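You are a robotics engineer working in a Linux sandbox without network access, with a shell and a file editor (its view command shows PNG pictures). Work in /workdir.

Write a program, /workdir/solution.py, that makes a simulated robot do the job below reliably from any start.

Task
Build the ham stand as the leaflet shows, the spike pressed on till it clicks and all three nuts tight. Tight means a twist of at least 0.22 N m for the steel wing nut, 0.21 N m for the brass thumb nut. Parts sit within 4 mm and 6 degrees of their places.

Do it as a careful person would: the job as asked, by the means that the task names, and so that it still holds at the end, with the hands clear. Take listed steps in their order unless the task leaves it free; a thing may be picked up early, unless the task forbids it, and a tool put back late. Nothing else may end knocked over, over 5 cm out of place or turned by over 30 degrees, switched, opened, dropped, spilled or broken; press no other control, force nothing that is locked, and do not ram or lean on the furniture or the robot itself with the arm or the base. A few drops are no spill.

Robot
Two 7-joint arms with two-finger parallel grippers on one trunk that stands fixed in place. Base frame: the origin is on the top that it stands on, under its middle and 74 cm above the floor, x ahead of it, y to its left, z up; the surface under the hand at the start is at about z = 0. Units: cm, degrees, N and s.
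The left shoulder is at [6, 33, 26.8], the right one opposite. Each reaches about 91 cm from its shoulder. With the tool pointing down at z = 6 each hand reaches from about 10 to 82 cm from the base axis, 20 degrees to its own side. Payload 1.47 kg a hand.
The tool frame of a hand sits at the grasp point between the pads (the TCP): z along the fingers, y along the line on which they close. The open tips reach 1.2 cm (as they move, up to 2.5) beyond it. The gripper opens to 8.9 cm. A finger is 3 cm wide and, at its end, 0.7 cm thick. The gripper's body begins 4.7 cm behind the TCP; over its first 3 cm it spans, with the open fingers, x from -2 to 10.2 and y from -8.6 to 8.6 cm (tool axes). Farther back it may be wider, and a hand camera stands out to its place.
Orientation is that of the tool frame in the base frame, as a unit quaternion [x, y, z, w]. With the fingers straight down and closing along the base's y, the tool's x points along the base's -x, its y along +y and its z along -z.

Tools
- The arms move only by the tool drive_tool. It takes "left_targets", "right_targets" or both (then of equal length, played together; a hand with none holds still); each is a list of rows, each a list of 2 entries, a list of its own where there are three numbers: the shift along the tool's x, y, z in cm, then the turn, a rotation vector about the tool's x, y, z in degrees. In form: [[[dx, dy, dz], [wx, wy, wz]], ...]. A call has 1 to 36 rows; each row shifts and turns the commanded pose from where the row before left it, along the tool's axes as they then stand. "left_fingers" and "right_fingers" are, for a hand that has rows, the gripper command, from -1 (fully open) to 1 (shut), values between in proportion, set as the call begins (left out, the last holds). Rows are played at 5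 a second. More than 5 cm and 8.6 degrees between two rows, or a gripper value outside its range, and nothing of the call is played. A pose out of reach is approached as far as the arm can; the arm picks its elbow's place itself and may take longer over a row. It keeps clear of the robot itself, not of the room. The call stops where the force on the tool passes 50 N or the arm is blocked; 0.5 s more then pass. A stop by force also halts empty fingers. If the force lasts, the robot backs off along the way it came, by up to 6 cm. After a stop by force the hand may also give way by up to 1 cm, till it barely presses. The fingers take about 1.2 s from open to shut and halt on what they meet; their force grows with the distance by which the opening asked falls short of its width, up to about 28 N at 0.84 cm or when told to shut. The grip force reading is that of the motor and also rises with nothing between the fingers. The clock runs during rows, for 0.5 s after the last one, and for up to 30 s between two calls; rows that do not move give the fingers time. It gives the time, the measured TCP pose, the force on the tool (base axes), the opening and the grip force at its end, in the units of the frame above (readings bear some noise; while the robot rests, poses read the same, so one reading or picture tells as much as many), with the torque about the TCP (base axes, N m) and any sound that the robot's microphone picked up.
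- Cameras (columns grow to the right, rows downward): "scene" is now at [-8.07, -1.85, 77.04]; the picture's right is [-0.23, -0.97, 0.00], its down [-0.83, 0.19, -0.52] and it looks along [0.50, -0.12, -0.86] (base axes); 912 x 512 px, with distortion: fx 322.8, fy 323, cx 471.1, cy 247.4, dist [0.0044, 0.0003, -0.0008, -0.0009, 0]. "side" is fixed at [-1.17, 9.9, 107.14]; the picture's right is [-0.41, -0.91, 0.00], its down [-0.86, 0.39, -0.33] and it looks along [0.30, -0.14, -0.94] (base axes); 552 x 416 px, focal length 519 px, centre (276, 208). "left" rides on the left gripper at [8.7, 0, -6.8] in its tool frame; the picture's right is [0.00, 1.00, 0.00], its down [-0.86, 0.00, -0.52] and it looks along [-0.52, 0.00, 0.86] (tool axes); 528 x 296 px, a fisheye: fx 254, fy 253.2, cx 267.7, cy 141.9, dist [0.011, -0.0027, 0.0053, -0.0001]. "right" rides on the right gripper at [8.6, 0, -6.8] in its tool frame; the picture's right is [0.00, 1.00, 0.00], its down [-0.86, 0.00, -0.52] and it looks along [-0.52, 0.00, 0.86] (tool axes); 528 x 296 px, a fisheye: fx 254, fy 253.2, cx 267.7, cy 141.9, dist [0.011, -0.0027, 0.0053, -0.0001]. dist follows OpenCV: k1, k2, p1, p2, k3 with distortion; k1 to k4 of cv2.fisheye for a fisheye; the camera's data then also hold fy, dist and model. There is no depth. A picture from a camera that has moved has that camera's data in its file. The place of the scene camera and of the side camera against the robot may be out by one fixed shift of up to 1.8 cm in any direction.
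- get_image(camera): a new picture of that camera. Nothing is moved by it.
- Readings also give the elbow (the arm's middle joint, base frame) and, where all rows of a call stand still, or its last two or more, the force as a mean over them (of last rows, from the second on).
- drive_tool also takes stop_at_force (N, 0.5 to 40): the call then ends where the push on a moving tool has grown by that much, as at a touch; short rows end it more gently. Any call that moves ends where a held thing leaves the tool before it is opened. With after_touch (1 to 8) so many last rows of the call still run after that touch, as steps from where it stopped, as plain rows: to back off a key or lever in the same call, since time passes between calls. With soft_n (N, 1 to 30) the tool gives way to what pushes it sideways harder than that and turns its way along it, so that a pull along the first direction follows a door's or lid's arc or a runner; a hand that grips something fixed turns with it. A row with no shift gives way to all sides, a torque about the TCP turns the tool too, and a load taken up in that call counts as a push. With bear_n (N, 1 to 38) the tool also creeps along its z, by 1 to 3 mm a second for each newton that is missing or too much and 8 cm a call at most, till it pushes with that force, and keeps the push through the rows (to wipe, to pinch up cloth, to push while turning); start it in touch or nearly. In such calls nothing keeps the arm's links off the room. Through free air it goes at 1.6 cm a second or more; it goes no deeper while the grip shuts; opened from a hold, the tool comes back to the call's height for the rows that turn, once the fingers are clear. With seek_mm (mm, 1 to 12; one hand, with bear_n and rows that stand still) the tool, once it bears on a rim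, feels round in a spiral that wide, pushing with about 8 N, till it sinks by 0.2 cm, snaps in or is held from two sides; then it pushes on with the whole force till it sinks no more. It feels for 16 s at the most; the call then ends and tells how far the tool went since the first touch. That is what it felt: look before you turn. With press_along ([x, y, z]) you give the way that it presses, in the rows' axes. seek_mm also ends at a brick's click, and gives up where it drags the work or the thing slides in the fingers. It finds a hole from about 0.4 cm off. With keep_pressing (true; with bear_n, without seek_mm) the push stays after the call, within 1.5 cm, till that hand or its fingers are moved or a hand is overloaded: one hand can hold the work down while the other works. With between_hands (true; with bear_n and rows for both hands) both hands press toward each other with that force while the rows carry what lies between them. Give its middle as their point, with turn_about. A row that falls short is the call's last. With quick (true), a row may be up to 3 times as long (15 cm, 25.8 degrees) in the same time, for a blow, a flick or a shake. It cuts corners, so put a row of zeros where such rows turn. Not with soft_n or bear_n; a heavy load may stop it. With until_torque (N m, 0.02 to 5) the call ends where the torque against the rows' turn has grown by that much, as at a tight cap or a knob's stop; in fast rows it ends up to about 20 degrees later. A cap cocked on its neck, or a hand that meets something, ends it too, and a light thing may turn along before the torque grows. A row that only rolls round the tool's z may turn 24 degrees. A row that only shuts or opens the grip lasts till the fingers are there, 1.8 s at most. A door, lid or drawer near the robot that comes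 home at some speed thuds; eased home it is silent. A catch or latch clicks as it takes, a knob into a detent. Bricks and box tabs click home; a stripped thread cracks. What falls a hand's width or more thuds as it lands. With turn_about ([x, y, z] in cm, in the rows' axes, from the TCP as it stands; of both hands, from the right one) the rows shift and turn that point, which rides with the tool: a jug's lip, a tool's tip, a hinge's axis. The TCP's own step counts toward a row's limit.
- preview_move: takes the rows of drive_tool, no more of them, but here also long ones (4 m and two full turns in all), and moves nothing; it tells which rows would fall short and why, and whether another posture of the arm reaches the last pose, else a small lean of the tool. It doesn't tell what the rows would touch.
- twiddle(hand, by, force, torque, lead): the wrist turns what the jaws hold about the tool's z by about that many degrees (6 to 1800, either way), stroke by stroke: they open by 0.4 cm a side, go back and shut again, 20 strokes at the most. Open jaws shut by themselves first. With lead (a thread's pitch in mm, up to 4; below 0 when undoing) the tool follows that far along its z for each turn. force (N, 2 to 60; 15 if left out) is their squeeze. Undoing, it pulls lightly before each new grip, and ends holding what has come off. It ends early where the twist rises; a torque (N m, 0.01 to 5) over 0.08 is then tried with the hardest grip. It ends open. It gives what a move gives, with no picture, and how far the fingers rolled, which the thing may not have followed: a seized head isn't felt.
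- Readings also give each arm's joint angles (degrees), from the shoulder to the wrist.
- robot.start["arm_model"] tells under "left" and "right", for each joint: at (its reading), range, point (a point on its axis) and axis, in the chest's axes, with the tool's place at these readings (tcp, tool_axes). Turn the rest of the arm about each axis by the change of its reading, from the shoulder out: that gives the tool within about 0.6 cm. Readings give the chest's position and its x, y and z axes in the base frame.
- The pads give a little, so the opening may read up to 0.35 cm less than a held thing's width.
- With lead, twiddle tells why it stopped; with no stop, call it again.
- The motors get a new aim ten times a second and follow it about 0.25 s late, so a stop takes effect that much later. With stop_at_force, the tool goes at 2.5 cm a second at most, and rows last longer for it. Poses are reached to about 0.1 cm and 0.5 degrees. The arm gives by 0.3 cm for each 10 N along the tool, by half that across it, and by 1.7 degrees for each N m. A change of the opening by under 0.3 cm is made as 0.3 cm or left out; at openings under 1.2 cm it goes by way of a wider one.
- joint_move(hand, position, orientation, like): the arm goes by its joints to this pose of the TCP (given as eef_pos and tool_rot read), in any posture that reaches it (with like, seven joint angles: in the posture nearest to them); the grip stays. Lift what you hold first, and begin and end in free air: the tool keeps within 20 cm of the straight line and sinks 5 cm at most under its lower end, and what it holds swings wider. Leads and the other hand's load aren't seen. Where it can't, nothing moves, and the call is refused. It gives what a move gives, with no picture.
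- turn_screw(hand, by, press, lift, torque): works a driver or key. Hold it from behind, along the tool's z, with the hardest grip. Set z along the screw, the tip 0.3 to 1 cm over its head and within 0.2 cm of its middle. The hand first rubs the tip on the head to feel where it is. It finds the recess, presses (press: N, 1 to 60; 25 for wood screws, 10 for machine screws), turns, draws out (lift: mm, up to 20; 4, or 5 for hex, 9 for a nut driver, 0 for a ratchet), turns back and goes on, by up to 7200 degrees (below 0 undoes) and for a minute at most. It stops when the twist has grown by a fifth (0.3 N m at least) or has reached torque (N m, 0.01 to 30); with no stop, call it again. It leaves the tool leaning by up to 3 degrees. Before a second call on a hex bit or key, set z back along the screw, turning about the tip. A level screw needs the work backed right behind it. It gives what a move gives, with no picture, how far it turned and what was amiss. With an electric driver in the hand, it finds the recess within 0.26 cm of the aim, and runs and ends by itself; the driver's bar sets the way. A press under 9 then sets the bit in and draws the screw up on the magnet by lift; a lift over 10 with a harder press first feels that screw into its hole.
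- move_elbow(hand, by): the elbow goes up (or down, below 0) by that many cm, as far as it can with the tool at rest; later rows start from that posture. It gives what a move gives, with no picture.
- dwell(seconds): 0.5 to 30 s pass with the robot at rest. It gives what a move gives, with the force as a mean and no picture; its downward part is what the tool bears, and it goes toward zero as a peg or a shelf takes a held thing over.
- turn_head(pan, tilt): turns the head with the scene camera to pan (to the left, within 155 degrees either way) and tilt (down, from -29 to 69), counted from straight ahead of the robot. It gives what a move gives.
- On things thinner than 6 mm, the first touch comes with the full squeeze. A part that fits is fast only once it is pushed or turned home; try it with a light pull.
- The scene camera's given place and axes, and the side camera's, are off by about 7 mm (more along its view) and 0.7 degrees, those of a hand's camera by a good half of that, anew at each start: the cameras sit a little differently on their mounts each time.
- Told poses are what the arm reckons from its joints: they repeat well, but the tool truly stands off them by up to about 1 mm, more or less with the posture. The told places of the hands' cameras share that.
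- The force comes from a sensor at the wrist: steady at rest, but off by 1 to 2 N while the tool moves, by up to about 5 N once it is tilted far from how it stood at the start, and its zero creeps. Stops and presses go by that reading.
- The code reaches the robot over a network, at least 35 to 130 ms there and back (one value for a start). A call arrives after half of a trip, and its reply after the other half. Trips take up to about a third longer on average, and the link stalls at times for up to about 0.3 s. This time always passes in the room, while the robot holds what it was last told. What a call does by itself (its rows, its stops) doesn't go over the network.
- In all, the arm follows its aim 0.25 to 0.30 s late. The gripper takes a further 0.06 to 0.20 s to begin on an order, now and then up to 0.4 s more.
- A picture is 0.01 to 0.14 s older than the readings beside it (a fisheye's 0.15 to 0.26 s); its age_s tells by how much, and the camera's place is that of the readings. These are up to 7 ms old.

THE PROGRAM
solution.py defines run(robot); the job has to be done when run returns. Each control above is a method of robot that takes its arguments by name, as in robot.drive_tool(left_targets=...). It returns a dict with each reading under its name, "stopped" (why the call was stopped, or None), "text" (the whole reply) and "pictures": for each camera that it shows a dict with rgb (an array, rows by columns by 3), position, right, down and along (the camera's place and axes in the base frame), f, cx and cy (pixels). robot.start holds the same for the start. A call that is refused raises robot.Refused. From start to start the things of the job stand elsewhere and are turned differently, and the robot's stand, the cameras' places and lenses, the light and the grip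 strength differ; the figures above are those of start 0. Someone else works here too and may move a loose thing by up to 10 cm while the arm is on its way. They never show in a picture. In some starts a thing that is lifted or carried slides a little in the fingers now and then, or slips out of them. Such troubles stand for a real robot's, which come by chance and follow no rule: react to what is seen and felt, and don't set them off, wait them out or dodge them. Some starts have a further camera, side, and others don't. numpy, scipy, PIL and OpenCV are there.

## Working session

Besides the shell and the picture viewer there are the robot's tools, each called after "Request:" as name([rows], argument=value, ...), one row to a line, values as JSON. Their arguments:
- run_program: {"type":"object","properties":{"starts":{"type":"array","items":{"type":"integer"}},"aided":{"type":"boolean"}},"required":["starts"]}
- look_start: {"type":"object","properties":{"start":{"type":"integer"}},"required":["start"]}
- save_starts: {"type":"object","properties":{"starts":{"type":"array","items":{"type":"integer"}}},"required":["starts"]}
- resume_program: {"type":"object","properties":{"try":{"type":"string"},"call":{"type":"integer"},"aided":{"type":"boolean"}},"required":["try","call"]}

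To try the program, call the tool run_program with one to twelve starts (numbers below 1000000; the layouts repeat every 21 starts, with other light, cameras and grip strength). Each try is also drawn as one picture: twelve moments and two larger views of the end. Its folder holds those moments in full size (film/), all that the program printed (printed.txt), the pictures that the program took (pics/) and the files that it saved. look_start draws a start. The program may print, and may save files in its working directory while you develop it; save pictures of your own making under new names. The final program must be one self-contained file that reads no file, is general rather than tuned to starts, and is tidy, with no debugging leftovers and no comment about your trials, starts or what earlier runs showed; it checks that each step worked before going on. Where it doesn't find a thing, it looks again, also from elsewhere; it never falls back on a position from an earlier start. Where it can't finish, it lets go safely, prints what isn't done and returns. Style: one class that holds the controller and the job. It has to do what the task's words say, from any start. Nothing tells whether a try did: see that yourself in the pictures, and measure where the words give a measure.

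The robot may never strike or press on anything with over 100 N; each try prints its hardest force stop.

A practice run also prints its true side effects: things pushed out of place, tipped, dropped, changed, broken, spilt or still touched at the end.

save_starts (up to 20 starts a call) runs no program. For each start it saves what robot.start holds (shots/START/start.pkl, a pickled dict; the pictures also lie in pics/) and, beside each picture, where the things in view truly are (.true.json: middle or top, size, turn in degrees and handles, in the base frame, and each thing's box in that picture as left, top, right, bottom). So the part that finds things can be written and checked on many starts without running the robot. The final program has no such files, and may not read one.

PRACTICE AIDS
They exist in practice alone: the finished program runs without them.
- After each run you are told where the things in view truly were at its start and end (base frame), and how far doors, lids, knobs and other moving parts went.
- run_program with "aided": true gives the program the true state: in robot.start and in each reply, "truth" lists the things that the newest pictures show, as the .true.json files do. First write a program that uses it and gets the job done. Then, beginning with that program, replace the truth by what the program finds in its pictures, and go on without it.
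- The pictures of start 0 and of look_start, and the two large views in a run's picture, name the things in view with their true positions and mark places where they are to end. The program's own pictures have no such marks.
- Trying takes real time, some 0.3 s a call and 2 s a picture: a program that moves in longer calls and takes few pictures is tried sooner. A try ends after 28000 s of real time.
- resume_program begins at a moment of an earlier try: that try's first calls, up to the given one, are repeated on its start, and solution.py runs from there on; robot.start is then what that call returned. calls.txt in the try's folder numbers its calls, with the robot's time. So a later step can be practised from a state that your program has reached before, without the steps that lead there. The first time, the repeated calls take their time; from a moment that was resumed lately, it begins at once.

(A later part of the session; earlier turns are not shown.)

```bash
cd /workdir; cat src/a_geom.py src/b_robot.py | cut -c1-220
```

```text
"""Builds the ham stand with two arms. Lengths are in cm, angles in degrees, forces in N."""
from contextlib import contextmanager, suppress
from types import SimpleNamespace as Record

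import cv2
import numpy as np
from scipy.sparse.csgraph import dijkstra
from scipy.spatial import ConvexHull
from scipy.spatial.transform import Rotation

X, Y, Z = np.eye(3)


@contextmanager
def supposed(record, **values):
    """Gives a record other values for a while."""
    kept = {name: getattr(record, name) for name in values}
    vars(record).update(values)
    try:
        yield
    finally:
        vars(record).update(kept)


def unit(vectors):
    vectors = np.asarray(vectors, float)
    return vectors / (np.linalg.norm(vectors, axis=-1, keepdims=True) + 1e-12)


def pose(at=(0, 0, 0), axes=None):
    matrix = np.eye(4)
    matrix[:3, 3] = at
    if axes is not None:
        matrix[:3, :3] = axes
    return matrix


def shift(x=0.0, y=0.0, z=0.0):
    return pose((x, y, z))


def turn(axis, degrees):
    return pose(axes=Rotation.from_rotvec(unit(axis) * degrees, degrees=True).as_matrix())


def inverse(matrix):
    return np.linalg.inv(matrix)


def upended(up):
    """The turn that points this direction of a frame straight up."""
    axis = np.cross(up, Z)
    return turn(axis if axis.any() else Y, tilt(unit(up)))


def tilt(directions):
    """The angle between each unit vector and straight up."""
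    return np.degrees(np.arccos(np.clip(directions[..., 2], -1, 1)))


def carry(matrix, points):
    """Points of a frame, expressed in the frame that the pose (or each of many) is given in."""
    return points @ np.swapaxes(matrix[..., :3, :3], -1, -2) + matrix[..., None, :3, 3]


def turn_between(first, second):
    """Rotation vector from one pose to another, in the first one's axes."""
    return Rotation.from_matrix(first[:3, :3].T @ second[:3, :3]).as_rotvec(degrees=True)


def gap_between(first, second):
    """Distance and angle between two poses."""
    return (np.linalg.norm(first[:3, 3] - second[:3, 3]),
            np.linalg.norm(turn_between(first, second)))


def alike(poses, other):
    """Which poses lie near another one and are headed much the same way."""
    return ((np.linalg.norm((poses - other)[:, :3, 3], axis=1) < 14)
            & (poses[:, :3, 0] @ other[:3, 0] > 0.6))


def nudged(matrix, step):
    """Poses shifted by step[:3] and turned about their own origins by step[3:] (radians)."""
    moved = matrix.copy()
    moved[..., :3, :3] = Rotation.from_rotvec(step[..., 3:]).as_matrix() @ matrix[..., :3, :3]
    moved[..., :3, 3] += step[..., :3]
    return moved


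def solid(corners, odd=False):
    """A convex body with its faces and edges; an odd one is not of its thing's main colour."""
    corners = np.array(corners, float).reshape(-1, 3)
    hull = ConvexHull(corners)
    edges = []
    for face, others in enumerate(hull.neighbors):
        for k, other in enumerate(others):
            first, second = hull.equations[face, :3], hull.equations[other, :3]
            if other > face and first @ second < 0.9999:
                start, end = corners[np.delete(hull.simplices[face], k)]
                edges.append((start, end, first, second))
    return Record(corners=corners[hull.vertices], edges=edges, odd=odd,
                  triangles=corners[hull.simplices], normals=hull.equations[:, :3],
                  planes=np.unique(hull.equations.round(5), axis=0))


def box(xs, ys, zs, odd=False):
    return solid([(x, y, z) for x in xs for y in ys for z in zs], odd)


def slab(outline, axis, ends, odd=False):
    """A flat outline, drawn out along the axis with this index."""
    return solid([np.insert(np.array(point, float), axis, end)
                  for point in outline for end in ends], odd)


def circle(radius, z, x=0.0, y=0.0, sides=24):
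    angles = np.arange(sides) * 2 * np.pi / sides
    return np.c_[x + radius * np.cos(angles), y + radius * np.sin(angles), np.full(sides, z)]


def lathe(profile, odd=False, x=0.0, y=0.0, sides=24):
    return solid([circle(radius, z, x, y, sides) for radius, z in profile], odd)


def rectangle(x, length, width, z, bevel=0.0):
    a, b = length / 2, width / 2
    quarter = [(a - bevel + bevel * np.cos(t), b - bevel + bevel * np.sin(t))
               for t in np.linspace(0, np.pi / 2, 5 if bevel else 1)]
    half = quarter + [(-u, v) for u, v in quarter[::-1]]
    return np.array([(x + u, v, z) for u, v in half + [(-u, -v) for u, v in half]])


def depth_in(body, points):
    """How deep points lie in a convex body; negative outside, and then at most their distance."""
    return -(points @ body.planes[:, :3].T + body.planes[:, 3]).max(axis=-1)


def overlap(model, at, thing):
    """What share of a model at this pose would lie inside a thing."""
    points = carry(inverse(thing.pose) @ at, model.skin - 0.2 * model.facing)
    return np.mean(np.max([depth_in(body, points) for body in thing.shape.solids], axis=0) > 0)


def free_shares(model, eye, points, margin):
    """How much of the way from an eye to each point lies before the model, grown by a margin."""
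    rays = points - eye
    nearest = np.clip(rays @ (model.middle - eye) / (rays ** 2).sum(axis=1), 0, 1)
    near = np.flatnonzero(np.linalg.norm(eye + nearest[:, None] * rays - model.middle, axis=1)
                          < model.radius + 2 * abs(margin))
    shares = np.ones(len(points))
    for body in model.solids if len(near) else ():
        outside = body.planes[:, :3] @ eye + body.planes[:, 3] - margin
        closing = -rays[near] @ body.planes[:, :3].T + 1e-12
        crossing = outside / closing
        enters = np.where(closing > 0, crossing, 0).max(axis=1, initial=0)
        leaves = np.where(closing < 0, crossing, 1).min(axis=1, initial=1)
        shares[near] = np.minimum(shares[near], np.where(enters < leaves, enters, 1))
    return shares


def shadowed(model, eye, points, margin):
    """Which points the model hides from an eye; all in the model's frame."""
    return free_shares(model, eye, points, margin) < 1


def edge_points(solids, rims, spacing):
    """Rows of point, direction, the two faces' normals and sharpness, along all open edges."""
    lines = [(*edge, body) for body in solids for edge in body.edges]
    for points, normal in rims:
        lines += [(a, b, normal, normal, None) for a, b in zip(points, np.roll(points, 1, axis=0))]
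    rows = []
    for start, end, first, second, body in lines:
        count = max(1, round(np.linalg.norm(end - start) / spacing))
        points = start + np.outer((np.arange(count) + 0.5) / count, end - start)
        keep = np.ones(count, bool)
        for face, other in ((first, second), (second, first)) if body else ():
            beyond = points + 0.04 * unit(other - face * (face @ other)) - 0.02 * face
            for neighbour in solids:
                if neighbour is not body:
                    keep &= depth_in(neighbour, beyond) < 0
        sharp = body is None or first @ second < 0.8
        rows += [np.r_[point, unit(end - start), first, second, sharp] for point in points[keep]]
    return np.array(rows)


def skin_points(solids, count=260):
    """Points spread over the faces of the bodies that have the thing's own colour, and normals."""
    own = [body for body in solids if not body.odd]
    triangles = np.vstack([body.triangles for body in own])
    normals = np.vstack([body.normals for body in own])
    sides = triangles[:, 1:] - triangles[:, :1]
    areas = np.cumsum(np.linalg.norm(np.cross(sides[:, 0], sides[:, 1]), axis=1))
    chosen = np.searchsorted(areas, (np.arange(count) + 0.5) / count * areas[-1])
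    shares = np.arange(count)[:, None] * (0.7549, 0.5698) % 1
    shares = np.where(shares.sum(axis=1, keepdims=True) > 1, 1 - shares, shares)
    return triangles[chosen, 0] + (shares[..., None] * sides[chosen]).sum(axis=1), normals[chosen]


def shape(solids, rims=(), spacing=0.2, blunt=False):
    """A thing's model: convex bodies, and points on their faces, edges and the rims of holes.

    A rim is a closed line and the normal of the face that it lies in. Blunt edges show only where
    they hide something.
    """
    rows = edge_points(solids, rims, spacing)
    skin, facing = skin_points(solids)
    corners = np.vstack([body.corners for body in solids])
    middle = (corners.min(axis=0) + corners.max(axis=0)) / 2
    _, sparse = np.unique(np.floor(rows[:, :3] / 0.6), axis=0, return_index=True)
    radius = np.linalg.norm(corners - middle, axis=1).max()
    odd = Record(solids=[body for body in solids if body.odd], middle=middle, radius=radius)
    return Record(solids=solids, corners=corners, middle=middle, radius=radius, odd=odd, skin=skin,
                  facing=facing, points=rows[:, :3], tangents=rows[:, 3:6], probes=rows[sparse, :3],
                  normals=rows[:, 6:12].reshape(-1, 2, 3), sharp=rows[:, 12] > blunt)
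HANDS = ("left", "right")
DOWN = turn(Y, 180)
OPEN = 8.89
STILL = [[0, 0, 0], [0, 0, 0]]
EYE = np.array([8.65, 0.0, -6.8])
EYE_TILT = 31.0
PARKED = np.array([0, -25, 0, 100, 0, 105, 0.0])
SWIVELS = ((0, 0), (30, 0), (-30, 0), (60, 0), (-60, 0), (45, 1), (-45, 1), (70, 1), (-70, 1))
FINEST_TURN = 0.45
BERTH = 3.0
GUARD = 0.95
GAPE = 1.6
SWEEP = 5.0
HOVER = 7.0
LIFT = 5.0
DRAG = 2.5
MOUNT_SPREAD = (0.6, 0.6, 0.6, 0.012, 0.012, 0.012)
ANYHOW = (1, 1, 1, 12, 12, 12)
RESTING = (2, 2, 0.05, 0.2, 0.2, 20)
STANDING = (0.5, 0.5, 0.05, 0.1, 0.1, 1)
MORTISED = (0.1, 0.1, 0.04, 0.12, 0.12, 0.3)
SEATED = (0.1, 0.1, 0.2, 1, 1.5, 1)
HELD = (0.06, 0.04, 0.05, 0.3, 0.4, 0.3)
SLID = (0.02, 0.04, 0.3, 0.3, 0.5, 0.3)
TWIST = 0.3
RETRIES = ((0, 0), (0, 0), (0.16, 0), (-0.16, 0), (0, 0.13), (0, -0.13), (0.32, 0), (-0.32, 0))
TABLE_AREA = ((-15, -105), (100, 105))

# Balls (link, x, y, z, radius) round the right arm as it points straight up, from its shoulder.
ARM_BALLS = np.array([
    (0, 0, 0, -24, 6.3), (0, -7, 0, -24, 3.5), (0, 0, 0, -17, 5.0), (1, 0, 0, -11, 5.0),
    (1, 0, 0, -5.5, 5.0), (1, 0, 0, 0, 5.4), (2, 0, 7.5, 0, 5.0), (2, 0, 7.5, 6, 5.0),
    (2, 0, 6, 11, 5.2), (2, 0, 1, 11, 5.4), (2, 0, 0, 17, 5.0), (3, 1, 0, 22, 5.0),
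    (3, 5.25, 0, 29.3, 5.4), (4, 5.25, -6.5, 29.3, 4.8), (4, 1.5, -6.5, 34, 4.8),
    (4, -2.5, -4.5, 39, 4.8), (4, -2.5, 0, 40, 4.8), (4, -2.5, 0, 46, 4.6),
    (5, -2.5, -1, 51, 4.6), (5, -2.5, -5.5, 55, 4.0), (5, -2.5, -7, 59.5, 3.6),
    (5, -2.5, -6.5, 63.6, 4.0), (6, -2.5, 0, 63.6, 4.6), (6, -8.5, 0, 64.5, 5.0),
    (6, -10.1, 0, 70, 4.4)])
# Balls (x, y, z, radius) round the gripper in the tool frame, and round the trunk.
HAND_BALLS = np.array([
    (0, 0, -14.5, 4.6), (0, 2, -10.5, 3.9), (0, -2, -10.5, 3.9), (0, 2.6, -6.5, 3.3),
    (0, -2.6, -6.5, 3.3), (-4.2, 0, -10.2, 3.0), (5.5, 0, -11, 1.6), (9.5, 0, -8.5, 2.4)])
TRUNK_BALLS = np.array([(0, 0, 2, 5.6), (1.5, 0, 6.5, 5.2), (-5, 0, 9, 5.0)]
                       + [(-2 - z / 10, 0, z, 3.6) for z in range(11, 80, 4)])


def viewpoint(target, heading, lean, distance):
    """The tool's pose whose camera looks at a target from so far off, leaning to this heading."""
    return (pose(target) @ turn(Z, heading) @ turn(Y, lean) @ shift(z=distance)
            @ turn(Z, 180) @ turn(Y, EYE_TILT) @ DOWN @ pose(-EYE))


def fingertip(width):
    """How far the tips reach beyond the TCP: the fingers swing on links."""
    return np.sqrt(5.5 ** 2 - (width / 2 - 0.9) ** 2) - 3.0


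def gaping(width):
    """The opening with which the fingers come to grip this width; none if they stay shut."""
    return min(width + GAPE, OPEN) if width else 0


def finger_bodies(width):
    tip, inner = fingertip(width), width / 2
    bodies = [solid([(a * x, b * y, z) for x, y, z in ((2.9, 5.1, -4.7), (3.9, 4.7, -15.5))
                     for a in (1, -1) for b in (1, -1)])]
    for side in (1, -1):
        knuckle = [(1.6, inner + 0.1, tip - 4.1), (1.6, inner + 1.6, tip - 3.9),
                   (0.9, 5.1 + 0.4 * width, tip - 6.0), (0.9, 5.1 + 0.4 * width, tip - 8.0),
                   (1.6, inner * 0.6 + 0.4, -4.9)]
        bodies += [box((-1.55, 1.55), (side * inner, side * (inner + 0.7)), (tip - 4.1, tip)),
                   box((-1.3, 1.3), (side * (inner + 0.7), side * (inner + 1.35)),
                       (tip - 4.1, tip - 1.25)),
                   solid([(s * x, side * y, z) for x, y, z in knuckle for s in (1, -1)])]
    return bodies


def fingers(width):
    return shape(finger_bodies(width), spacing=0.7)


def gripper(width):
    camera = [(7.7, -7.9), (10.2, -6.5), (11.5, -8.7), (9.0, -10.2)]
    stalk = [(3.5, -11.6), (8.2, -8.7), (8.8, -9.8), (3.5, -13.0)]
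    return shape(finger_bodies(width) + [box((-6.1, -3), (-2.1, 2.1), (-12, -8.3)),
                 slab(camera, 1, (-1.6, 1.6)), slab(stalk, 1, (-0.6, 0.6))], spacing=0.7)
```

```bash
cd /workdir; cat src/c_parts.py src/c2_pictures.py src/c3_head.py
```

```text
# The parts. Each has its origin under its middle, as it stands in the finished ham stand.
BOARD_TOP = 3.1
STUDS = (-16.5, -9.2)
RODS = (-4.3, 4.3)
MORTISE = 12.5
ALL_ROUND = np.vstack([circle(np.cos(angle), np.sin(angle), sides=int(20 * np.cos(angle)))
                       for angle in np.linspace(-1.41, 1.41, 10)])


def holds(point, axis, width, cost=0.0):
    """The tool's poses in a part's frame that shut the fingers on a point, and their costs."""
    axis = unit(axis)
    forward = unit(np.cross(axis, Z + 1e-6 * Y))
    tools, costs = [], []
    for side in (1, -1):
        square = pose(point, np.c_[side * forward, side * axis, np.cross(forward, axis)])
        for angle in range(0, 360, 5):
            for depth, shallow in ((1.5, 0), (1.0, 0.3), (0.6, 0.7), (0.35, 1.5)):
                for aside in (0, 0.5, -0.5, 1, -1):
                    tools.append(square @ turn(Y, angle) @ shift(aside, 0, depth - fingertip(width)))
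                    costs.append(cost + shallow + 1.2 * abs(aside))
    return Record(tools=np.array(tools), costs=np.array(costs), width=width)


def toppled(model, weight, ups):
    """For each direction of a model that is let go pointing up: the one that ends up on top."""
    arms = model.corners - weight
    for step in np.geomspace(0.08, 0.0005, 300):
        lowest = arms[(ups @ arms.T).argmin(axis=1)]
        ups = unit(ups + step * unit(lowest - ups * (lowest * ups).sum(axis=1, keepdims=True)))
    return ups


def on_table(model, turned):
    """The pose with this turn in which a model touches the table, its middle over the origin."""
    turned = pose(axes=turned[:3, :3])
    x, y, _ = carry(turned, model.middle[None])[0]
    return shift(-x, -y, -carry(turned, model.corners)[:, 2].min()) @ turned


def stances(model, weight):
    """Ways to let a part go on the table: the tilt in which it comes to rest, a cost, the pose."""
    found = []
    for axis in (X, Y):
        poses = [on_table(model, turn(axis, angle)) for angle in range(0, 360, 5)]
        ups = np.array([at[2, :3] for at in poses])
        rests = toppled(model, weight, ups)
        tipping = np.degrees(np.arccos(np.clip((ups * rests).sum(axis=1), -1, 1)))
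        for k, at in enumerate(poses):
            near = rests[(k + np.array([-2, 2])) % len(poses)]
            if tipping[k] < 1 or tipping[k] < 42 and (near @ rests[k]).min() > 0.9:
                found.append((tilt(rests[k]), tipping[k] / 8, at))
    return found


def squared(part, at):
    """The same pose, named so that a spacer is right way up and a lying round part is unrolled."""
    if part is SPACER and at[2, 2] < 0:
        at = at @ pose(2 * part.shape.middle) @ turn(X, 180)
    if part.round and tilt(at[:3, 2]) > 5:
        at = at @ turn(Z, np.degrees(np.arctan2(at[2, 1], at[2, 0])))
    return at


def settled(part, at):
    """Where a part comes to rest when it is let go at this pose on the table."""
    corners = carry(at, part.shape.corners)
    foot = corners[corners[:, 2] < corners[:, 2].min() + 0.05].mean(axis=0)
    up = at[:3, :3] @ toppled(part.shape, part.weight, at[None, 2, :3])[0]
    at = squared(part, pose(foot) @ upended(up) @ pose(-foot) @ at)
    return shift(z=-carry(at, part.shape.corners)[:, 2].min()) @ at


def aspects(model):
    """Points on a model and just off its edges, and which of them show from each way all round."""
    some = slice(None, None, len(model.points) // 200 + 1)
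    margin = max(0.4, model.radius / 14)
    skin, halo = model.skin[::2], model.points[some] + margin * unit(model.normals[some].sum(axis=1))
    halo = halo[np.max([depth_in(body, halo) for body in model.solids], axis=0) < -margin / 2]
    eyes = model.middle + 60 * ALL_ROUND
    return Record(points=np.vstack([skin, halo]), facing=model.facing[::2].T,
                  shown=np.array([~shadowed(model, eye, skin, -0.03) for eye in eyes]),
                  clear=np.array([~shadowed(model, eye, 3 * halo - 2 * eye, margin / 3) for eye in eyes]))


def kind(name, colour, model, weight=None, turns=1, ups=(Z,), laid=1, alike=(), grips=(),
         entry=0.0, pitch=0.0):
    """A sort of part: its look, its centre of weight, its symmetry, and how it can be gripped.

    It looks the same in so many turns about z, and from afar much alike at some other angles. It
    can rest with any of the ups on top, and is laid out in one of the first few of these ways. A
    grip is a point, the line on which the fingers close there, the width, and a cost. It meets
    what takes it at the height entry over its seat.
    """
    return Record(name=name, colour=colour, shape=model, weight=weight, round=turns > 10,
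                  rests=np.array([on_table(model, upended(up)) for up in ups]), laid=laid,
                  alike=alike, entry=entry, pitch=pitch, grips=[holds(*grip) for grip in grips],
                  stances=stances(model, weight) if grips else [], aspects=aspects(model),
                  symmetries=np.array([turn(Z, 360 * k / turns) for k in range(turns)]))


def holes(radius, z, places):
    return [(circle(radius, z, x, y), Z) for x, y in places]


def mirrored(outline, axis, ends):
    return [slab([(side * y, z) for y, z in outline], axis, ends) for side in (1, -1)]


def tub(foot, rim, inside, floor):
    """The floor and the four walls between two rounded rectangles and a plain one inside."""
    walls = [solid([*np.roll(foot, -2 - 5 * k, axis=0)[:6], *np.roll(rim, -2 - 5 * k, axis=0)[:6],
                    *np.roll(inside, -k, axis=0)[:2]]) for k in range(4)]
    return walls + [solid([foot, foot + floor * Z])]


ROD_PLACES = [(0, y) for y in RODS]
BOARD = kind("board", "wood", shape(
    [box(xs, (-7.5, 7.5), (0.32, BOARD_TOP)) for xs in ((-21, -5.75), (3.35, 21))]
    + [box((-5.75, 3.35), ys, (0.32, top))
       for ys, top in (((-7.5, -2.85), BOARD_TOP), ((-2.85, 2.85), 1.1), ((2.85, 7.5), BOARD_TOP))]
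    + [box((-18, 18), (-5, 5), (0, 0.32), True)]
    + [lathe([(0.37, BOARD_TOP), (0.37, 4.2), (0.3, 4.4)], True, x, sides=12) for x in STUDS],
    [(rectangle(x, length, width, BOARD_TOP), Z) for x, length, width in (
        (MORTISE, 2.88, 6.88), (MORTISE - 4.24, 4.06, 1.66), (MORTISE + 4.24, 4.06, 1.66))], 0.3))
LEAFLET = kind("leaflet", "pale", shape(
    [slab([(-9.65, 0.1), (5.35, 26.5), (5.55, 26.4), (-9.4, 0)], 0, (-21, 21)),
     box((-21, 21), (-9.65, 9.65), (0, 0.2)),
     slab([(-9.4, 0), (3.0, 22.0), (9.65, 0)], 0, (-0.2, 0.2), True)], spacing=0.6))
CRADLE = kind("cradle", "black", shape(
    [box((-5.64, 5.64), (-2.19, 2.19), (0, 0.38))]
    + mirrored([(1.8, 0.37), (5.8, 4.58), (6.19, 4.2), (2.19, 0.0)], 0, (-5.64, -0.68)),
    holes(0.465, 0.38, [(-3.15, 0), (4.15, 0)])), (-1.9, 0, 1.5), entry=1.3,
    ups=(Z, -Z, X, (-0.55, 0, -0.83)),
    grips=[((-3.16, side * 4.1, 2.4), X, 4.96) for side in (1, -1)] + [((2, 0, 0.19), Y, 4.38, 3)])
SPIKE = kind("spike", "steel", shape(
    [lathe([(0.8, 0), (0.8, 1.45), (0.14, 3.2)])], [(circle(0.41, 0), -Z)]), (0, 0, 1.22),
    turns=12, ups=(X, Z, (0.94, 0, -0.35)), entry=0.9,
    grips=[((0, 0, 0.95), Y, 1.6), ((0, 0, 1.6), Z, 3.2, 3)]
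    + [((0, -side * 0.33, 1.6), (0, side, 1.73), 3.24, 5) for side in (1, -1)])
THUMB_NUT = kind("brass thumb nut", "brass", shape(
    [lathe([(1.61, 0.6), (1.61, 1.8)], sides=10), lathe([(0.88, 0), (0.88, 0.6)])],
    holes(0.4, 1.8, [(0, 0)])), (0, 0, 1.08),
    turns=10, ups=(Z, -Z, Y, (0, 0.67, 0.75)), entry=0.9, pitch=0.125,
    grips=[((0, 0, 1.3), Y, 3.06), ((0, 0, 0.8), Y, 3.06, 1)])
CUP = kind("drip cup", "red", shape(
    tub(rectangle(0, 8.4, 5.04, 0, 0.65), rectangle(0, 8.96, 5.34, 3.25, 0.65),
        rectangle(0, 8.2, 4.6, 3.25), 0.28), blunt=True), (0, 0, 1.22),
    turns=2, ups=(Z, -Z, (0, 1, 0.09), (1, 0, 0.09)), entry=2.0,
    grips=[((0, 0, 2.9), Y, 5.5), ((0, 0, 1.2), Y, 5.4, 2), ((2.5, 0, 1.7), Y, 5.45, 3),
           ((0, 2.2, 1.69), Z, 3.38, 3)])
UPRIGHT = kind("upright", "wood", shape(
    [box((-1.4, 1.4), (-3.4, 3.4), (0, 1.8)),
     slab([(-4.15, 1.8), (4.15, 1.8), (5.6, 16.7), (-5.6, 16.7)], 0, (-1.39, 1.39))]
    + [lathe(profile, True, y=y, sides=12) for y in RODS for profile in (
        [(0.36, 16.7), (0.36, 22.45)], [(0.4, 22.45), (0.4, 24.1), (0.28, 24.3)])], spacing=0.3),
    (0, 0, 10.4), turns=2, ups=(Z, X, (0, 0.99, 0.1)), entry=1.8,
    grips=[((0, 0, 15.7), X, 2.8), ((0, 3.7, 11.5), X, 2.8, 4)])
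FOOT = shift(-1.4) @ turn(X, 90)  # its z is the edge that the lying upright is raised about
ROD_GRIPS = [holds((0, y, 21.5), Y, 0.72) for y in RODS]
BRACE = kind("brace", "brown", shape(
    [slab([(-1.98, 1.5), (-1.76, 0), (1.76, 0), (1.98, 1.5)], 1, (-0.78, 0.78)),
     slab([(-2.79, 1.5), (-2.72, 9.1), (-1.6, 9.1), (2.77, 2.9), (2.57, 1.5)], 1,
          (-0.78, 0.78))]), (-0.52, 0, 3.85), ups=(Z, Y, -Y, X, (-0.82, 0, -0.58)), alike=(180,), entry=1.5,
    grips=[((-0.5, 0, 5.4), Y, 1.6), ((1.3, 0, 3.6), Y, 1.6), ((-1.2, 0, 3.2), Y, 1.6, 2),
           ((0, 0, 2.9), X, 5.56, 3)])
SADDLE = kind("saddle", "brown", shape(
    [box((-1.69, 1.69), (-5.78, 5.78), (0, 1.19))]
    + mirrored([(0.35, 1.19), (3.0, 1.19), (3.0, 2.98), (2.5, 2.98)], 0, (-1.69, 1.69)),
    holes(0.47, 1.19, ROD_PLACES)), (0, 0, 0.97), turns=2, ups=(Z, X, -Z), entry=7.6,
    grips=[((0, 0, 0.9), X, 3.4), ((0, 0, 2.5), Y, 6.0, 4)])
SPACER = kind("spacer", "steel", shape(
    [lathe([(0.9, 0), (0.9, 4.4)])], holes(0.425, 4.4, [(0, 0)]) + [(circle(0.425, 0), -Z)]),
    (0, 0, 2.2), turns=12, ups=(Z, X), entry=6.4,
    grips=[((0, 0, 3.3), Y, 1.8), ((0, 0, 2.2), Z, 4.4, 5)])
BAR = kind("clamp bar", "steel", shape(
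    [box((-1.41, 1.41), (-5.8, 5.8), (0.73, 1.5)), box((-1.1, 1.1), (-2.7, 2.7), (0, 0.73), True)],
    holes(0.455, 1.5, ROD_PLACES)), (0, 0, 1.08),
    turns=2, ups=(Z, -Z, X, (0.92, 0, 0.39)), entry=2.0,
    grips=[((0, 0, 1.1), X, 2.8), ((0, 0, 0.6), X, 2.8, 4), ((0.6, 0, 0.75), Z, 1.5, 4)])
WING_NUT = kind("wing nut", "steel", shape(
    [lathe([(0.86, 0), (0.86, 1.31)])]
    + mirrored([(0.7, 0.31), (1.52, 0.65), (2.09, 1.53), (1.89, 2.39), (1.27, 2.26), (0.7, 1.31)],
               0, (-0.2, 0.2)),
    holes(0.42, 1.31, [(0, 0)]) + [(circle(0.43, 0), -Z)], 0.15), (0, 0, 0.89),
    turns=2, ups=(X, (0.95, 0.32, 0), (0.95, -0.32, 0), Z, -Z, (0.85, 0, -0.52)), laid=3,
    alike=(19, -19), entry=1.2, pitch=0.125,
    grips=[((0, 0, 0.9), X, 1.72), ((0, 0, 1.53), Y, 4.18), ((0, 0, 1.16), Z, 2.33, 2)]
    + [((0, side * 0.4, 1.3), (0, side, 1), 3.64, 4) for side in (1, -1)])

# The leaflet's steps: the part, the part that takes it, and its seat in that one's frame.
STEPS = [
    (CRADLE, BOARD, shift(-13.35, 0, BOARD_TOP)),
    (SPIKE, BOARD, shift(STUDS[0], 0, BOARD_TOP + 0.4)),
    (THUMB_NUT, BOARD, shift(STUDS[1], 0, BOARD_TOP + 0.4)),
    (CUP, BOARD, shift(-1.2, 0, BOARD_TOP - CUP.entry)),
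    (UPRIGHT, BOARD, shift(MORTISE, 0, BOARD_TOP - UPRIGHT.entry)),
    (BRACE, BOARD, shift(MORTISE - 4.33, 0, BOARD_TOP - BRACE.entry) @ turn(Z, 180)),
    (BRACE, BOARD, shift(MORTISE + 4.33, 0, BOARD_TOP - BRACE.entry)),
    (SADDLE, UPRIGHT, shift(z=16.76)),
    *[(SPACER, UPRIGHT, shift(0, y, 18.0)) for y in RODS],
    (BAR, UPRIGHT, shift(z=21.67)),
    *[(WING_NUT, UPRIGHT, shift(0, y, 23.17)) for y in RODS]]


# Each material's ranges of warmth, greenness and lightness: logarithms against the blue table.
MATERIALS = {
    "table": ((-0.25, 0.16), (-0.07, 0.07), (-0.8, 0.4)),
    "wood": ((0.7, 1.4), (-0.055, 0.07), (-0.8, 1.0)),
    "brown": ((0.56, 1.4), (-0.2, -0.05), (-1.8, -0.15)),
    "red": ((0.7, 3.0), (-1.5, -0.22), (-2.0, 0.5)),
    "brass": ((0.7, 3.0), (0.075, 1.0), (-1.2, 1.0)),
    "black": ((0.27, 0.56), (-0.12, 0.03), (-2.0, -0.22)),
    "steel": ((0.17, 0.62), (-0.1, 0.04), (0.13, 2.0)),
    "pale": ((0.3, 1.5), (-0.3, 0.2), (-1.0, 2.0))}


def material_maps(rgb):
    """For each material, how surely each pixel shows it, from 0 to 255."""
    logs = np.log(cv2.GaussianBlur(rgb.astype(np.float32), (0, 0), 0.7) + 6)
    blueness = np.where(logs[..., 1] > np.log(45), logs[..., 2] - logs[..., 0], -1)
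    table = np.median(logs[blueness >= np.percentile(blueness, 98) - 0.15], axis=0)
    red, green, blue = np.moveaxis(logs - table, 2, 0)
    features = (red - blue, green - (red + blue) / 2, (red + green + blue) / 3)
    return {name: np.uint8(255 * np.prod(
        [np.clip(0.5 + np.minimum(value - low, high - value) / blur, 0, 1)
         for value, (low, high), blur in zip(features, ranges, (0.14, 0.04, 0.2))], axis=0))
        for name, ranges in MATERIALS.items()}


def pixels(lens, points):
    """Where points of a fisheye camera's own frame lie in its picture."""
    off_axis = np.hypot(points[..., 0], points[..., 1]) + 1e-9
    angle = np.arctan2(off_axis, points[..., 2])
    scale = angle * np.polyval([*lens["dist"][::-1], 1], angle ** 2) / off_axis
    return points[..., :2] * scale[..., None] * (lens["f"], lens["fy"]) + (lens["cx"], lens["cy"])


def sight_lines(lens, places):
    """The directions, in a fisheye camera's own frame, that pixels look along."""
    flat = (places - (lens["cx"], lens["cy"])) / (lens["f"], lens["fy"])
    angle = radius = np.linalg.norm(flat, axis=-1, keepdims=True)
    for _ in range(4):
        angle = radius / np.polyval([*lens["dist"][::-1], 1], angle ** 2)
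    return np.concatenate([unit(flat) * np.sin(angle), np.cos(angle)], axis=-1)


def sample(image, places, smooth=cv2.INTER_LINEAR):
    """The image at a table of pixel places; zero beyond its border."""
    return cv2.remap(np.asarray(image, np.float32), np.asarray(places, np.float32), None, smooth)


def nearest_edges(image, places, across, window):
    """How far across its line each place lies from the picture's edge there, and how clear it is."""
    steps = np.arange(-window - 1.5, window + 1.6, 0.5)
    lines = places[:, None] + steps[:, None] * across[:, None]
    along = across[:, None, ::-1] * (0.8, -0.8)
    profile = sample(image, np.hstack([lines - along, lines, lines + along]), cv2.INTER_CUBIC)
    profile = profile.reshape(len(places), 3, len(steps), 3).mean(axis=1)
    slope = np.linalg.norm(profile[:, 3:] - profile[:, :-3], axis=2) / 1.5
    steps = (steps[4:-1] + steps[1:-4]) / 2
    before, here, after = slope[:, :-2], slope[:, 1:-1], slope[:, 2:]
    merit = here * ((here >= before) & (here > after)) * np.exp(-(steps / window) ** 2 / 0.72)
    best = np.arange(len(places)), merit.argmax(axis=1)
    fraction = 0.25 * (before - after) / np.minimum(before - 2 * here + after, -1e-6)
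    return (steps[best[1]] + np.clip(fraction[best], -0.5, 0.5),
            np.clip((here[best] - 3) / 12, 0, 1) * (merit[best] > 0))


class HamStand:
    """Finds the parts with the hands' cameras and builds the stand, step by step.

    A thing has a pose (where it is or was last; sure, if it has been seen there). While it is held
    it has a hand and a grip, its pose in the tool frame. Once mounted it has a host and a seat,
    its pose in the host's frame. Whatever goes amiss raises a RuntimeError and is tried again.
    """

    def __init__(self, robot):
        self.robot = robot
        self.readings = dict(robot.start)
        self.arms = {hand: self.read_arm(hand) for hand in HANDS}
        self.mounts = {hand: np.eye(4) for hand in HANDS}
        self.calibrated, self.chance = set(), np.random.default_rng(0)
        self.grippers, self.barred = {}, []
        self.settled, self.parking, self.clicked = True, False, False
        self.table = Record(pose=np.eye(4), half=np.array([150, 150]))
        self.things = [Record(kind=kind, shape=kind.shape, pose=None, sure=False, hand=None,
                              grip=None, anchor=None, plan=None, host=None, seat=None, done=False,
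                              staged=[])
                       for kind in [BOARD, LEAFLET] + [step[0] for step in STEPS]]
        self.board = self.things[0]
```

```bash
cd /workdir; cat src/d_arm.py
```

```text
    # ------------------------------------------------------------------ readings

    def call(self, control, **arguments):
        reply = getattr(self.robot, control)(**arguments)
        self.readings.update(reply)
        self.settled = control == "dwell"
        self.clicked |= "heard: snap" in reply["text"]
        for hand in filter(self.load, HANDS):
            if self.is_empty(hand):
                thing = self.load(hand)
                thing.pose = pose(self.held_pose(thing)[:3, 3] * (1, 1, 0)) @ thing.kind.rests[0]
                self.debug("DROP", thing.kind.name, self.held_pose(thing)[:3, 3])  # DBG
                thing.hand = None
                self.lose(thing, "has left the fingers")
        return reply

    def tool(self, hand):
        return pose(self.readings[hand + "_eef_pos"],
                    Rotation.from_quat(self.readings[hand + "_tool_rot"]).as_matrix())

    def joints(self, hand):
        return np.array(self.readings[hand + "_joint angles"], float)

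    def width(self, hand):
        return self.readings[hand + "_width"]

    def is_empty(self, hand):
        return self.width(hand) < 0.2 or self.readings[hand + "_grip_force"] < 8

    def force(self, hand):
        return np.array(self.readings[hand + "_ft_force"], float)

    def rest(self, seconds=0.5):
        return self.call("dwell", seconds=seconds)

    # ---------------------------------------------------------------- kinematics

    def read_arm(self, hand):
        """The arm's joint axes, tool and collision balls with all joints at zero."""
        model = self.robot.start["arm_model"][hand]
        chain = pose(self.readings["chest position"], np.array(self.readings["chest axes"]).T)
        points, axes = [], []
        for angle, point, axis in zip(model["at"], np.array(model["point"]), model["axis"]):
            points.append(carry(chain, point[None])[0])
            axes.append(chain[:3, :3] @ unit(axis))
            chain = chain @ pose(point) @ turn(axis, -angle) @ pose(-point)
        tool = chain @ pose(model["tcp"], np.array(model["tool_axes"]).T)
        mirror = (1, 1 if hand == "right" else -1, 1)
        return Record(points=np.array(points), axes=np.array(axes), tool=tool,
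                      limits=np.array(model["range"]).T, shoulder=points[0],
                      link=np.r_[ARM_BALLS[:, 0], [7] * len(HAND_BALLS)].astype(int),
                      balls=np.vstack([points[0] + ARM_BALLS[:, 1:4] * mirror,
                                       carry(tool, HAND_BALLS[:, :3])]),
                      radii=np.r_[ARM_BALLS[:, 4], HAND_BALLS[:, 3]])

    def links(self, hand, joints):
        """For each row of joint angles, how the base and the seven links are moved."""
        arm = self.arms[hand]
        joints = np.radians(np.atleast_2d(joints))
        frames = np.tile(np.eye(4), (8, len(joints), 1, 1))
        for k, (point, axis) in enumerate(zip(arm.points, arm.axes)):
            step = frames[0].copy()
            step[:, :3, :3] = Rotation.from_rotvec(joints[:, k, None] * axis).as_matrix()
            step[:, :3, 3] = point - step[:, :3, :3] @ point
            frames[k + 1] = frames[k] @ step
        return frames

    def tool_at(self, hand, joints):
        return self.links(hand, joints)[7] @ self.arms[hand].tool

    def balls(self, hand, joints):
        arm = self.arms[hand]
        frames = self.links(hand, joints)[arm.link]
        return np.einsum("bnij,bj->nbi", frames[..., :3, :], np.c_[arm.balls, arm.link * 0 + 1])

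    def solve(self, hand, goals, seeds, rounds=25):
        """Joint angles for tool poses, with each seed's third joint kept; NaN where it fails."""
        arm, free = self.arms[hand], [0, 1, 3, 4, 5, 6]
        joints = np.array(seeds, float)
        busy = np.arange(len(joints))
        for _ in range(rounds):
            frames = self.links(hand, joints[busy])
            tools = frames[7] @ arm.tool
            twist = goals[busy, :3, :3] @ tools[:, :3, :3].transpose(0, 2, 1)
            error = np.c_[(goals[busy, :3, 3] - tools[:, :3, 3]) / 30,
                          Rotation.from_matrix(twist).as_rotvec()]
            axes = np.einsum("knij,kj->nki", frames[free][..., :3, :3], arm.axes[free])
            points = np.einsum("knij,kj->nki", frames[free][..., :3, :],
                               np.c_[arm.points[free], np.ones(6)])
            slopes = np.dstack([np.cross(axes, tools[:, None, :3, 3] - points) / 30, axes])
            step = np.linalg.solve(slopes @ slopes.transpose(0, 2, 1) + 1e-3 * np.eye(6),
                                   slopes @ error[..., None])[..., 0]
            step /= np.maximum(1, np.abs(step).max(axis=1, keepdims=True) / 0.5)
            joints[np.ix_(busy, free)] += np.degrees(step)
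            busy = busy[np.linalg.norm(error, axis=1) > 1e-3]
            if not len(busy):
                break
        joints[busy] = np.nan
        middle = arm.limits.mean(axis=0)
        return (joints - middle + 180) % 360 - 180 + middle

    def seeds(self, hand, goals, swivel, flipped):
        """Elbow-up postures that point at the goals; a flipped wrist reaches nearer to the base."""
        arm = self.arms[hand]
        towards = goals[:, :3, 3] - 22 * goals[:, :3, 2] - arm.shoulder
        heading = np.degrees(np.arctan2(towards[:, 1], towards[:, 0])) * arm.axes[0, 2]
        wrist = (150 * np.sign(swivel), -50) if flipped else (0, 65)
        seeds = np.tile([0, 5, swivel, 110, *wrist, 0.0], (len(goals), 1))
        seeds[:, 0] = heading - swivel
        twist = self.tool_at(hand, seeds)[:, :3, :3].transpose(0, 2, 1) @ goals[:, :3, :3]
        roll = np.arctan2(twist[:, 1, 0] - twist[:, 0, 1], twist[:, 0, 0] + twist[:, 1, 1])
        seeds[:, 6] = np.degrees(roll) * np.sign(arm.axes[6] @ arm.tool[:3, 2])
        return seeds

    # ----------------------------------------------------------------- clearance

    def own_room(self, hand, joints):
        """Least distance of the arm from itself, the trunk and the other arm's column."""
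        arm, other = self.arms[hand], self.arms[self.other(hand)]
        balls = self.balls(hand, joints)
        inner, outer, links = arm.link <= 2, arm.link >= 5, slice(len(ARM_BALLS) + 1)
        gaps = (np.linalg.norm(balls[:, inner, None] - balls[:, None, outer], axis=3)
                - arm.radii[inner, None] - arm.radii[outer])
        column = np.linalg.norm((other.balls - other.shoulder)[:, :2], axis=1) < 1.5
        fixed = np.vstack([TRUNK_BALLS[2:], np.c_[other.balls[column], other.radii[column]]])
        return np.min([gaps.min(axis=(1, 2)), self.pillar_room(self.tool_at(hand, joints)),
                       self.ball_gap(balls[:, links], arm.radii[links], fixed)], axis=0)

    def pillar_room(self, tools):
        """How far the gripper, open or shut, keeps from the feet and columns of the robot."""
        outline = np.vstack([self.hand_shape(OPEN).probes[::2], self.hand_shape(OPEN).corners,
                             self.hand_shape(1.8, fingers).corners])
        pillars = [(0, 0, 0, 4.2, 5), (-2, 0, -0.1, 3.4, 80)]
        for x, y, _ in (arm.shoulder for arm in self.arms.values()):
            pillars += [(x + 1.3, y, 0, 5.4, 6), (x, y, 0, 5.2, 30)]
        room = np.full(len(tools), 8.0)
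        for x, y, slant, radius, top in pillars:
            near = np.linalg.norm(tools[:, :2, 3] - (x, y), axis=1) < 28
            xs, ys, zs = np.moveaxis(carry(tools[near], outline), 2, 0)
            gaps = np.maximum(np.hypot(xs - x - slant * zs, ys - y) - radius, zs - top - 1)
            room[near] = np.minimum(room[near], gaps.min(axis=1) - GUARD)
        return room

    @staticmethod
    def ball_gap(balls, radii, others):
        distances = np.linalg.norm(balls[:, :, None] - others[:, :3], axis=3)
        return (distances - radii[:, None] - others[:, 3]).min(axis=(1, 2))

    def arms_gap(self, hand, joints, other_joints):
        """Least distance between the two arms, with room for the other's fingers."""
        other = self.other(hand)
        others = np.vstack([np.c_[self.balls(other, other_joints)[0], self.arms[other].radii],
                            np.r_[self.tool_at(other, other_joints)[0, :3, 3], 6.0]])
        balls = np.hstack([self.balls(hand, joints), self.tool_at(hand, joints)[:, None, :3, 3]])
        return self.ball_gap(balls, np.r_[self.arms[hand].radii, 3.0], others)

    def obstacles(self, but=()):
        return [thing for thing in self.things if thing.pose is not None
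                and thing.hand is None and not any(thing is skipped for skipped in but)]

    def arm_room(self, hand, joints, but=()):
        """Least distance of the arm's links from the table and the things on it."""
        arm = self.arms[hand]
        moving = (arm.link > 1) & (arm.link < 7)
        balls, radii = self.balls(hand, joints)[:, moving], arm.radii[moving]
        gaps = balls[..., 2] - radii
        for thing in self.obstacles(but):
            local = carry(inverse(thing.pose), balls)
            near = np.linalg.norm(local - thing.shape.middle, axis=2) < thing.shape.radius + 12
            depth = np.max([depth_in(body, local[near]) for body in thing.shape.solids], axis=0)
            gaps[near] = np.minimum(gaps[near], -depth - (radii * near)[near])
        return gaps.min(axis=1)

    def room(self, model, poses, things, enough=4.0):
        """Least distance of a model, at each of its poses, from the things."""
        gaps = np.full(len(poses), float(enough))
        for thing in things:
            local = inverse(thing.pose) @ poses
            middles = carry(local, model.middle[None])[:, 0]
            near = np.flatnonzero(np.linalg.norm(middles - thing.shape.middle, axis=1)
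                                  < model.radius + thing.shape.radius + enough)
            for moved, still, frames in ((model, thing.shape, local[near]),
                                         (thing.shape, model, inverse(local[near]))):
                points = carry(frames, moved.probes)
                low, high = still.corners.min(axis=0), still.corners.max(axis=0)
                row, column = np.nonzero(((points > low - enough) & (points < high + enough))
                                         .all(axis=2))
                depth = np.max([depth_in(body, points[row, column]) for body in still.solids],
                               axis=0)
                np.minimum.at(gaps, near[row], -depth)
        return gaps

    @staticmethod
    def height(model, poses):
        """Least distance of a model, at each of its poses, from the table."""
        return carry(poses, model.corners)[..., 2].min(axis=-1)

    def postures(self, hand, courses, but=()):
        """For each course of tool poses, the best posture at its first pose and what it costs.

        The cost is infinite where the arm cannot follow the course.
        """
        courses = np.asarray(courses)
        low, high = self.arms[hand].limits
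        spare = np.array([15, 12, 15, 3, 12, 12, 12])
        shoulder = np.r_[self.arms[self.other(hand)].shoulder + 5 * Z, 16.0][None]
        best, costs = np.zeros((len(courses), 7)), np.full(len(courses), np.inf)
        for swivel, flipped in SWIVELS:
            rows = np.flatnonzero(costs > 1 + abs(swivel) / 60 + 3 * flipped)
            if not len(rows):
                break
            joints = self.seeds(hand, courses[rows, 0], swivel, flipped)
            cost = np.zeros(len(rows))
            for k in range(courses.shape[1]):
                solved = self.solve(hand, courses[rows, k], joints)
                good = ((solved > low + spare) & (solved < high - spare)).all(axis=1)
                if k:
                    good &= (np.abs(solved - joints) < 75).all(axis=1)
                first = (first if k else solved)[good]
                rows, joints, cost = rows[good], solved[good], cost[good]
                if not len(rows):
                    break
                room = np.minimum(self.own_room(hand, joints), self.arm_room(hand, joints, but))
                slack = (np.minimum(joints - low, high - joints) - spare).min(axis=1)
                crowding = -self.ball_gap(self.balls(hand, joints), self.arms[hand].radii, shoulder)
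                cost = np.maximum(cost, np.where(room < 0.3, np.inf, np.clip(5 - room, 0, 5) ** 2 / 5
                                                 + np.clip(crowding, 0, None) / 2
                                                 + np.clip(25 - slack, 0, 25) / 12))
            cost += abs(swivel) / 60 + 3 * flipped
            better = cost < costs[rows]
            best[rows[better]], costs[rows[better]] = first[better], cost[better]
        return best, costs

    # -------------------------------------------------------------------- motion

    @staticmethod
    def other(hand):
        return HANDS[1 - HANDS.index(hand)]

    def load(self, hand):
        return next((thing for thing in self.things if thing.hand == hand), None)

    def hand_shape(self, width, build=gripper):
        key = round(width * 10), build
        if key not in self.grippers:
            self.grippers[key] = build(key[0] / 10)
        return self.grippers[key]

    def gaps(self, hand, postures, berth=BERTH):
        """For each posture, by how much it keeps the distances that a way through free air needs."""
        tools, things, load = self.tool_at(hand, postures), self.obstacles(), self.load(hand)
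        model = self.hand_shape(self.width(hand))
        gaps = [self.own_room(hand, postures) - 0.5,
                self.arms_gap(hand, postures, self.joints(self.other(hand))) - 0.5,
                self.arm_room(hand, postures) - berth]
        for model, poses in [(model, tools)] + ([(load.shape, tools @ load.grip)] if load else []):
            gaps += [self.room(model, poses, things) - berth, self.height(model, poses) - berth]
        return np.array(gaps)

    def way_is_clear(self, hand, start, end, berth):
        """Near its ends, the way between two postures may be as tight as the ends themselves."""
        way = np.linspace(start, end, int(np.abs(end - start).max() / 2) + 3)
        gaps = self.gaps(hand, way, berth)
        ease = np.clip(1.3 - np.abs(way - way[[0, -1], None]).max(axis=2) / 12, 0, 1)
        allowance = np.clip(0.3 - gaps[:, [0, -1], None], 0, None) * ease
        return (gaps + allowance.max(axis=1)).min() > 0

    def raised(self, hand, joints, berth):
        """Postures with the tool drawn back or lifted and, higher up, also made upright."""
        tool = self.tool_at(hand, joints)[0]
        upright = pose(tool[:3, 3]) @ upended(-tool[:3, 2]) @ pose(axes=tool[:3, :3])
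        inward = unit((self.arms[hand].shoulder - tool[:3, 3]) * (1, 1, 0))
        goals = [goal for by in (5, 10, 16) for goal in (shift(z=by) @ tool, tool @ shift(z=-by))]
        goals += [pose(back * inward + Z * max(level - tool[2, 3], 0)) @ start
                  for start in (tool, upright) for level in (24, 38, 52) for back in (0, 12, -10)]
        solved = self.solve(hand, np.array(goals), np.tile(joints, (len(goals), 1)))
        low, high = self.arms[hand].limits
        good = ((solved > low + 3) & (solved < high - 3) & (np.abs(solved - joints) < 100))
        solved = np.vstack([joints, np.unique(solved[good.all(axis=1)].round(1), axis=0)])
        gaps = self.gaps(hand, solved, berth)
        return solved[(gaps > np.minimum(gaps[:, :1] - 0.2, 0)).all(axis=0)]

    def route(self, hand, goal, berth):
        """The shortest clear chain of postures to the goal, by way of raised ones if need be."""
        start = self.joints(hand)
        high = [np.r_[joints[0] + joints[2], PARKED[1:6], joints[6]] for joints in (start, goal)]
        stops = np.vstack([self.raised(hand, start, berth), high,
                           self.raised(hand, goal, berth)[::-1]])
        changes = np.abs(stops[:, None] - stops)
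        costs = changes.max(axis=2) + 0.2 * changes.sum(axis=2) + 40
        cleared = set()
        for _ in range(90):
            _, before = dijkstra(costs, indices=0, return_predecessors=True)
            chain = [len(stops) - 1]
            while chain[0] > 0:
                chain.insert(0, before[chain[0]])
            if chain[0] < 0:
                break
            for leg in set(zip(chain, chain[1:])) - cleared:
                if not self.way_is_clear(hand, *stops[list(leg)], berth):
                    costs[leg] = costs[leg[::-1]] = np.inf
                    break
                cleared.add(leg)
            else:
                return list(stops[chain[1:]])
        return []

    def travel(self, hand, goal):
        """Takes the arm to a posture by its joints, the other arm giving way."""
        self.make_way(hand, goal)
        route = (self.route(hand, goal, BERTH) or self.route(hand, goal, BERTH / 2)
                 or self.route(hand, goal, BERTH / 4))
        if not route:
            self.debug("NOROUTE", hand, goal.tolist())  # DBG
            raise RuntimeError(f"no clear way for the {hand} arm")
        for end in route:
            start = self.joints(hand)
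            change = np.abs(end - start)
            legs = int(max(change[:6].max() / 70, change[6] / 170)) + (change.max() > 0.5)
            for joints in np.linspace(start, end, legs + 1)[1:]:
                self.swing(hand, joints)

    def swing(self, hand, joints):
        """Moves the joints; where the arm is too close to itself for that, the tool leads it off."""
        tool, start = self.tool_at(hand, joints)[0], self.joints(hand)
        try:
            stopped = self.call("joint_move", hand=hand, position=tool[:3, 3].tolist(),
                                orientation=Rotation.from_matrix(tool[:3, :3]).as_quat().tolist(),
                                like=joints.tolist())["stopped"]
        except self.robot.Refused:
            share = min(1, 20 / np.abs(joints - start).max())
            self.move(hand, self.tool_at(hand, start + share * (joints - start))[0], 1.0,
                      stop_at_force=10)
            stopped = "it found no way" if gap_between(self.tool(hand), tool)[0] > 0.5 else None
        if stopped:
            raise RuntimeError(f"the {hand} arm was stopped: {stopped}")

    def make_way(self, hand, goal):
        """Parks the other arm, turned away, if it stands near the way to this posture."""
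        other = self.other(hand)
        way = np.linspace(self.joints(hand), goal, 12)
        now = self.joints(other)
        if self.parking or self.arms_gap(hand, way, now).min() > 9:
            return
        parks = [np.r_[heading, PARKED[1:6]] for heading in (-70, -40, -100, -10)]
        parks += [np.r_[shoulder, 10, -45 - shoulder, 95, 0, 95] for shoulder in (50, 85, 115)]
        park = max((np.r_[joints, np.clip(now[6], -90, 90)] for joints in parks), key=lambda joints:
                   min(self.arms_gap(hand, way, joints).min(), 12) - np.abs(joints - now).max() / 100)
        self.parking = True
        try:
            self.travel(other, park)
        finally:
            self.parking = False

    def rows(self, hand, goal, step):
        """The rows that drive the tool straight to a pose, in the whole mm that the arm takes."""
        start = self.tool(hand)
        distance, angle = gap_between(start, goal)
        count = int(max(distance / step, angle / 8)) + 1
        way = np.round(goal[:3, 3] - start[:3, 3], 1) / count
        spin = turn_between(start, goal) / count * (angle > FINEST_TURN)
        rows, axes = [], start[:3, :3]
        for _ in range(count):
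            rows.append([(axes.T @ way).tolist(), spin.tolist()])
            axes = axes @ Rotation.from_rotvec(spin, degrees=True).as_matrix()
        return rows

    def approach(self, hand, posture, tool):
        """Goes to a posture from which the tool can drive on to a pose; else that pose is barred."""
        self.barred.append((hand, tool))
        self.travel(hand, posture)
        preview = self.robot.preview_move(**{hand + "_targets": self.rows(hand, tool, 2.0)})
        if "fall short" in preview["text"]:
            raise RuntimeError(f"the {hand} hand cannot reach in there")
        self.barred.pop()

    def move(self, hand, goal, step=3.0, **options):
        """Drives the tool straight to a pose; tells whether the call was stopped."""
        rows = self.rows(hand, goal, step)
        for first in range(0, len(rows), 36):
            if self.drive(hand, rows[first:first + 36], **options):
                return True
        return False

    def drive(self, hand, rows, **options):
        return self.call("drive_tool", **{hand + "_targets": rows}, **options)["stopped"]

    def lift(self, hand, by, step=1.0, **options):
        return self.move(hand, shift(z=by) @ self.tool(hand), step, **options)

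    def set_opening(self, hand, width):
        self.drive(hand, [STILL], **{hand + "_fingers": max(1 - 2 * width / OPEN, -1.0)})
```

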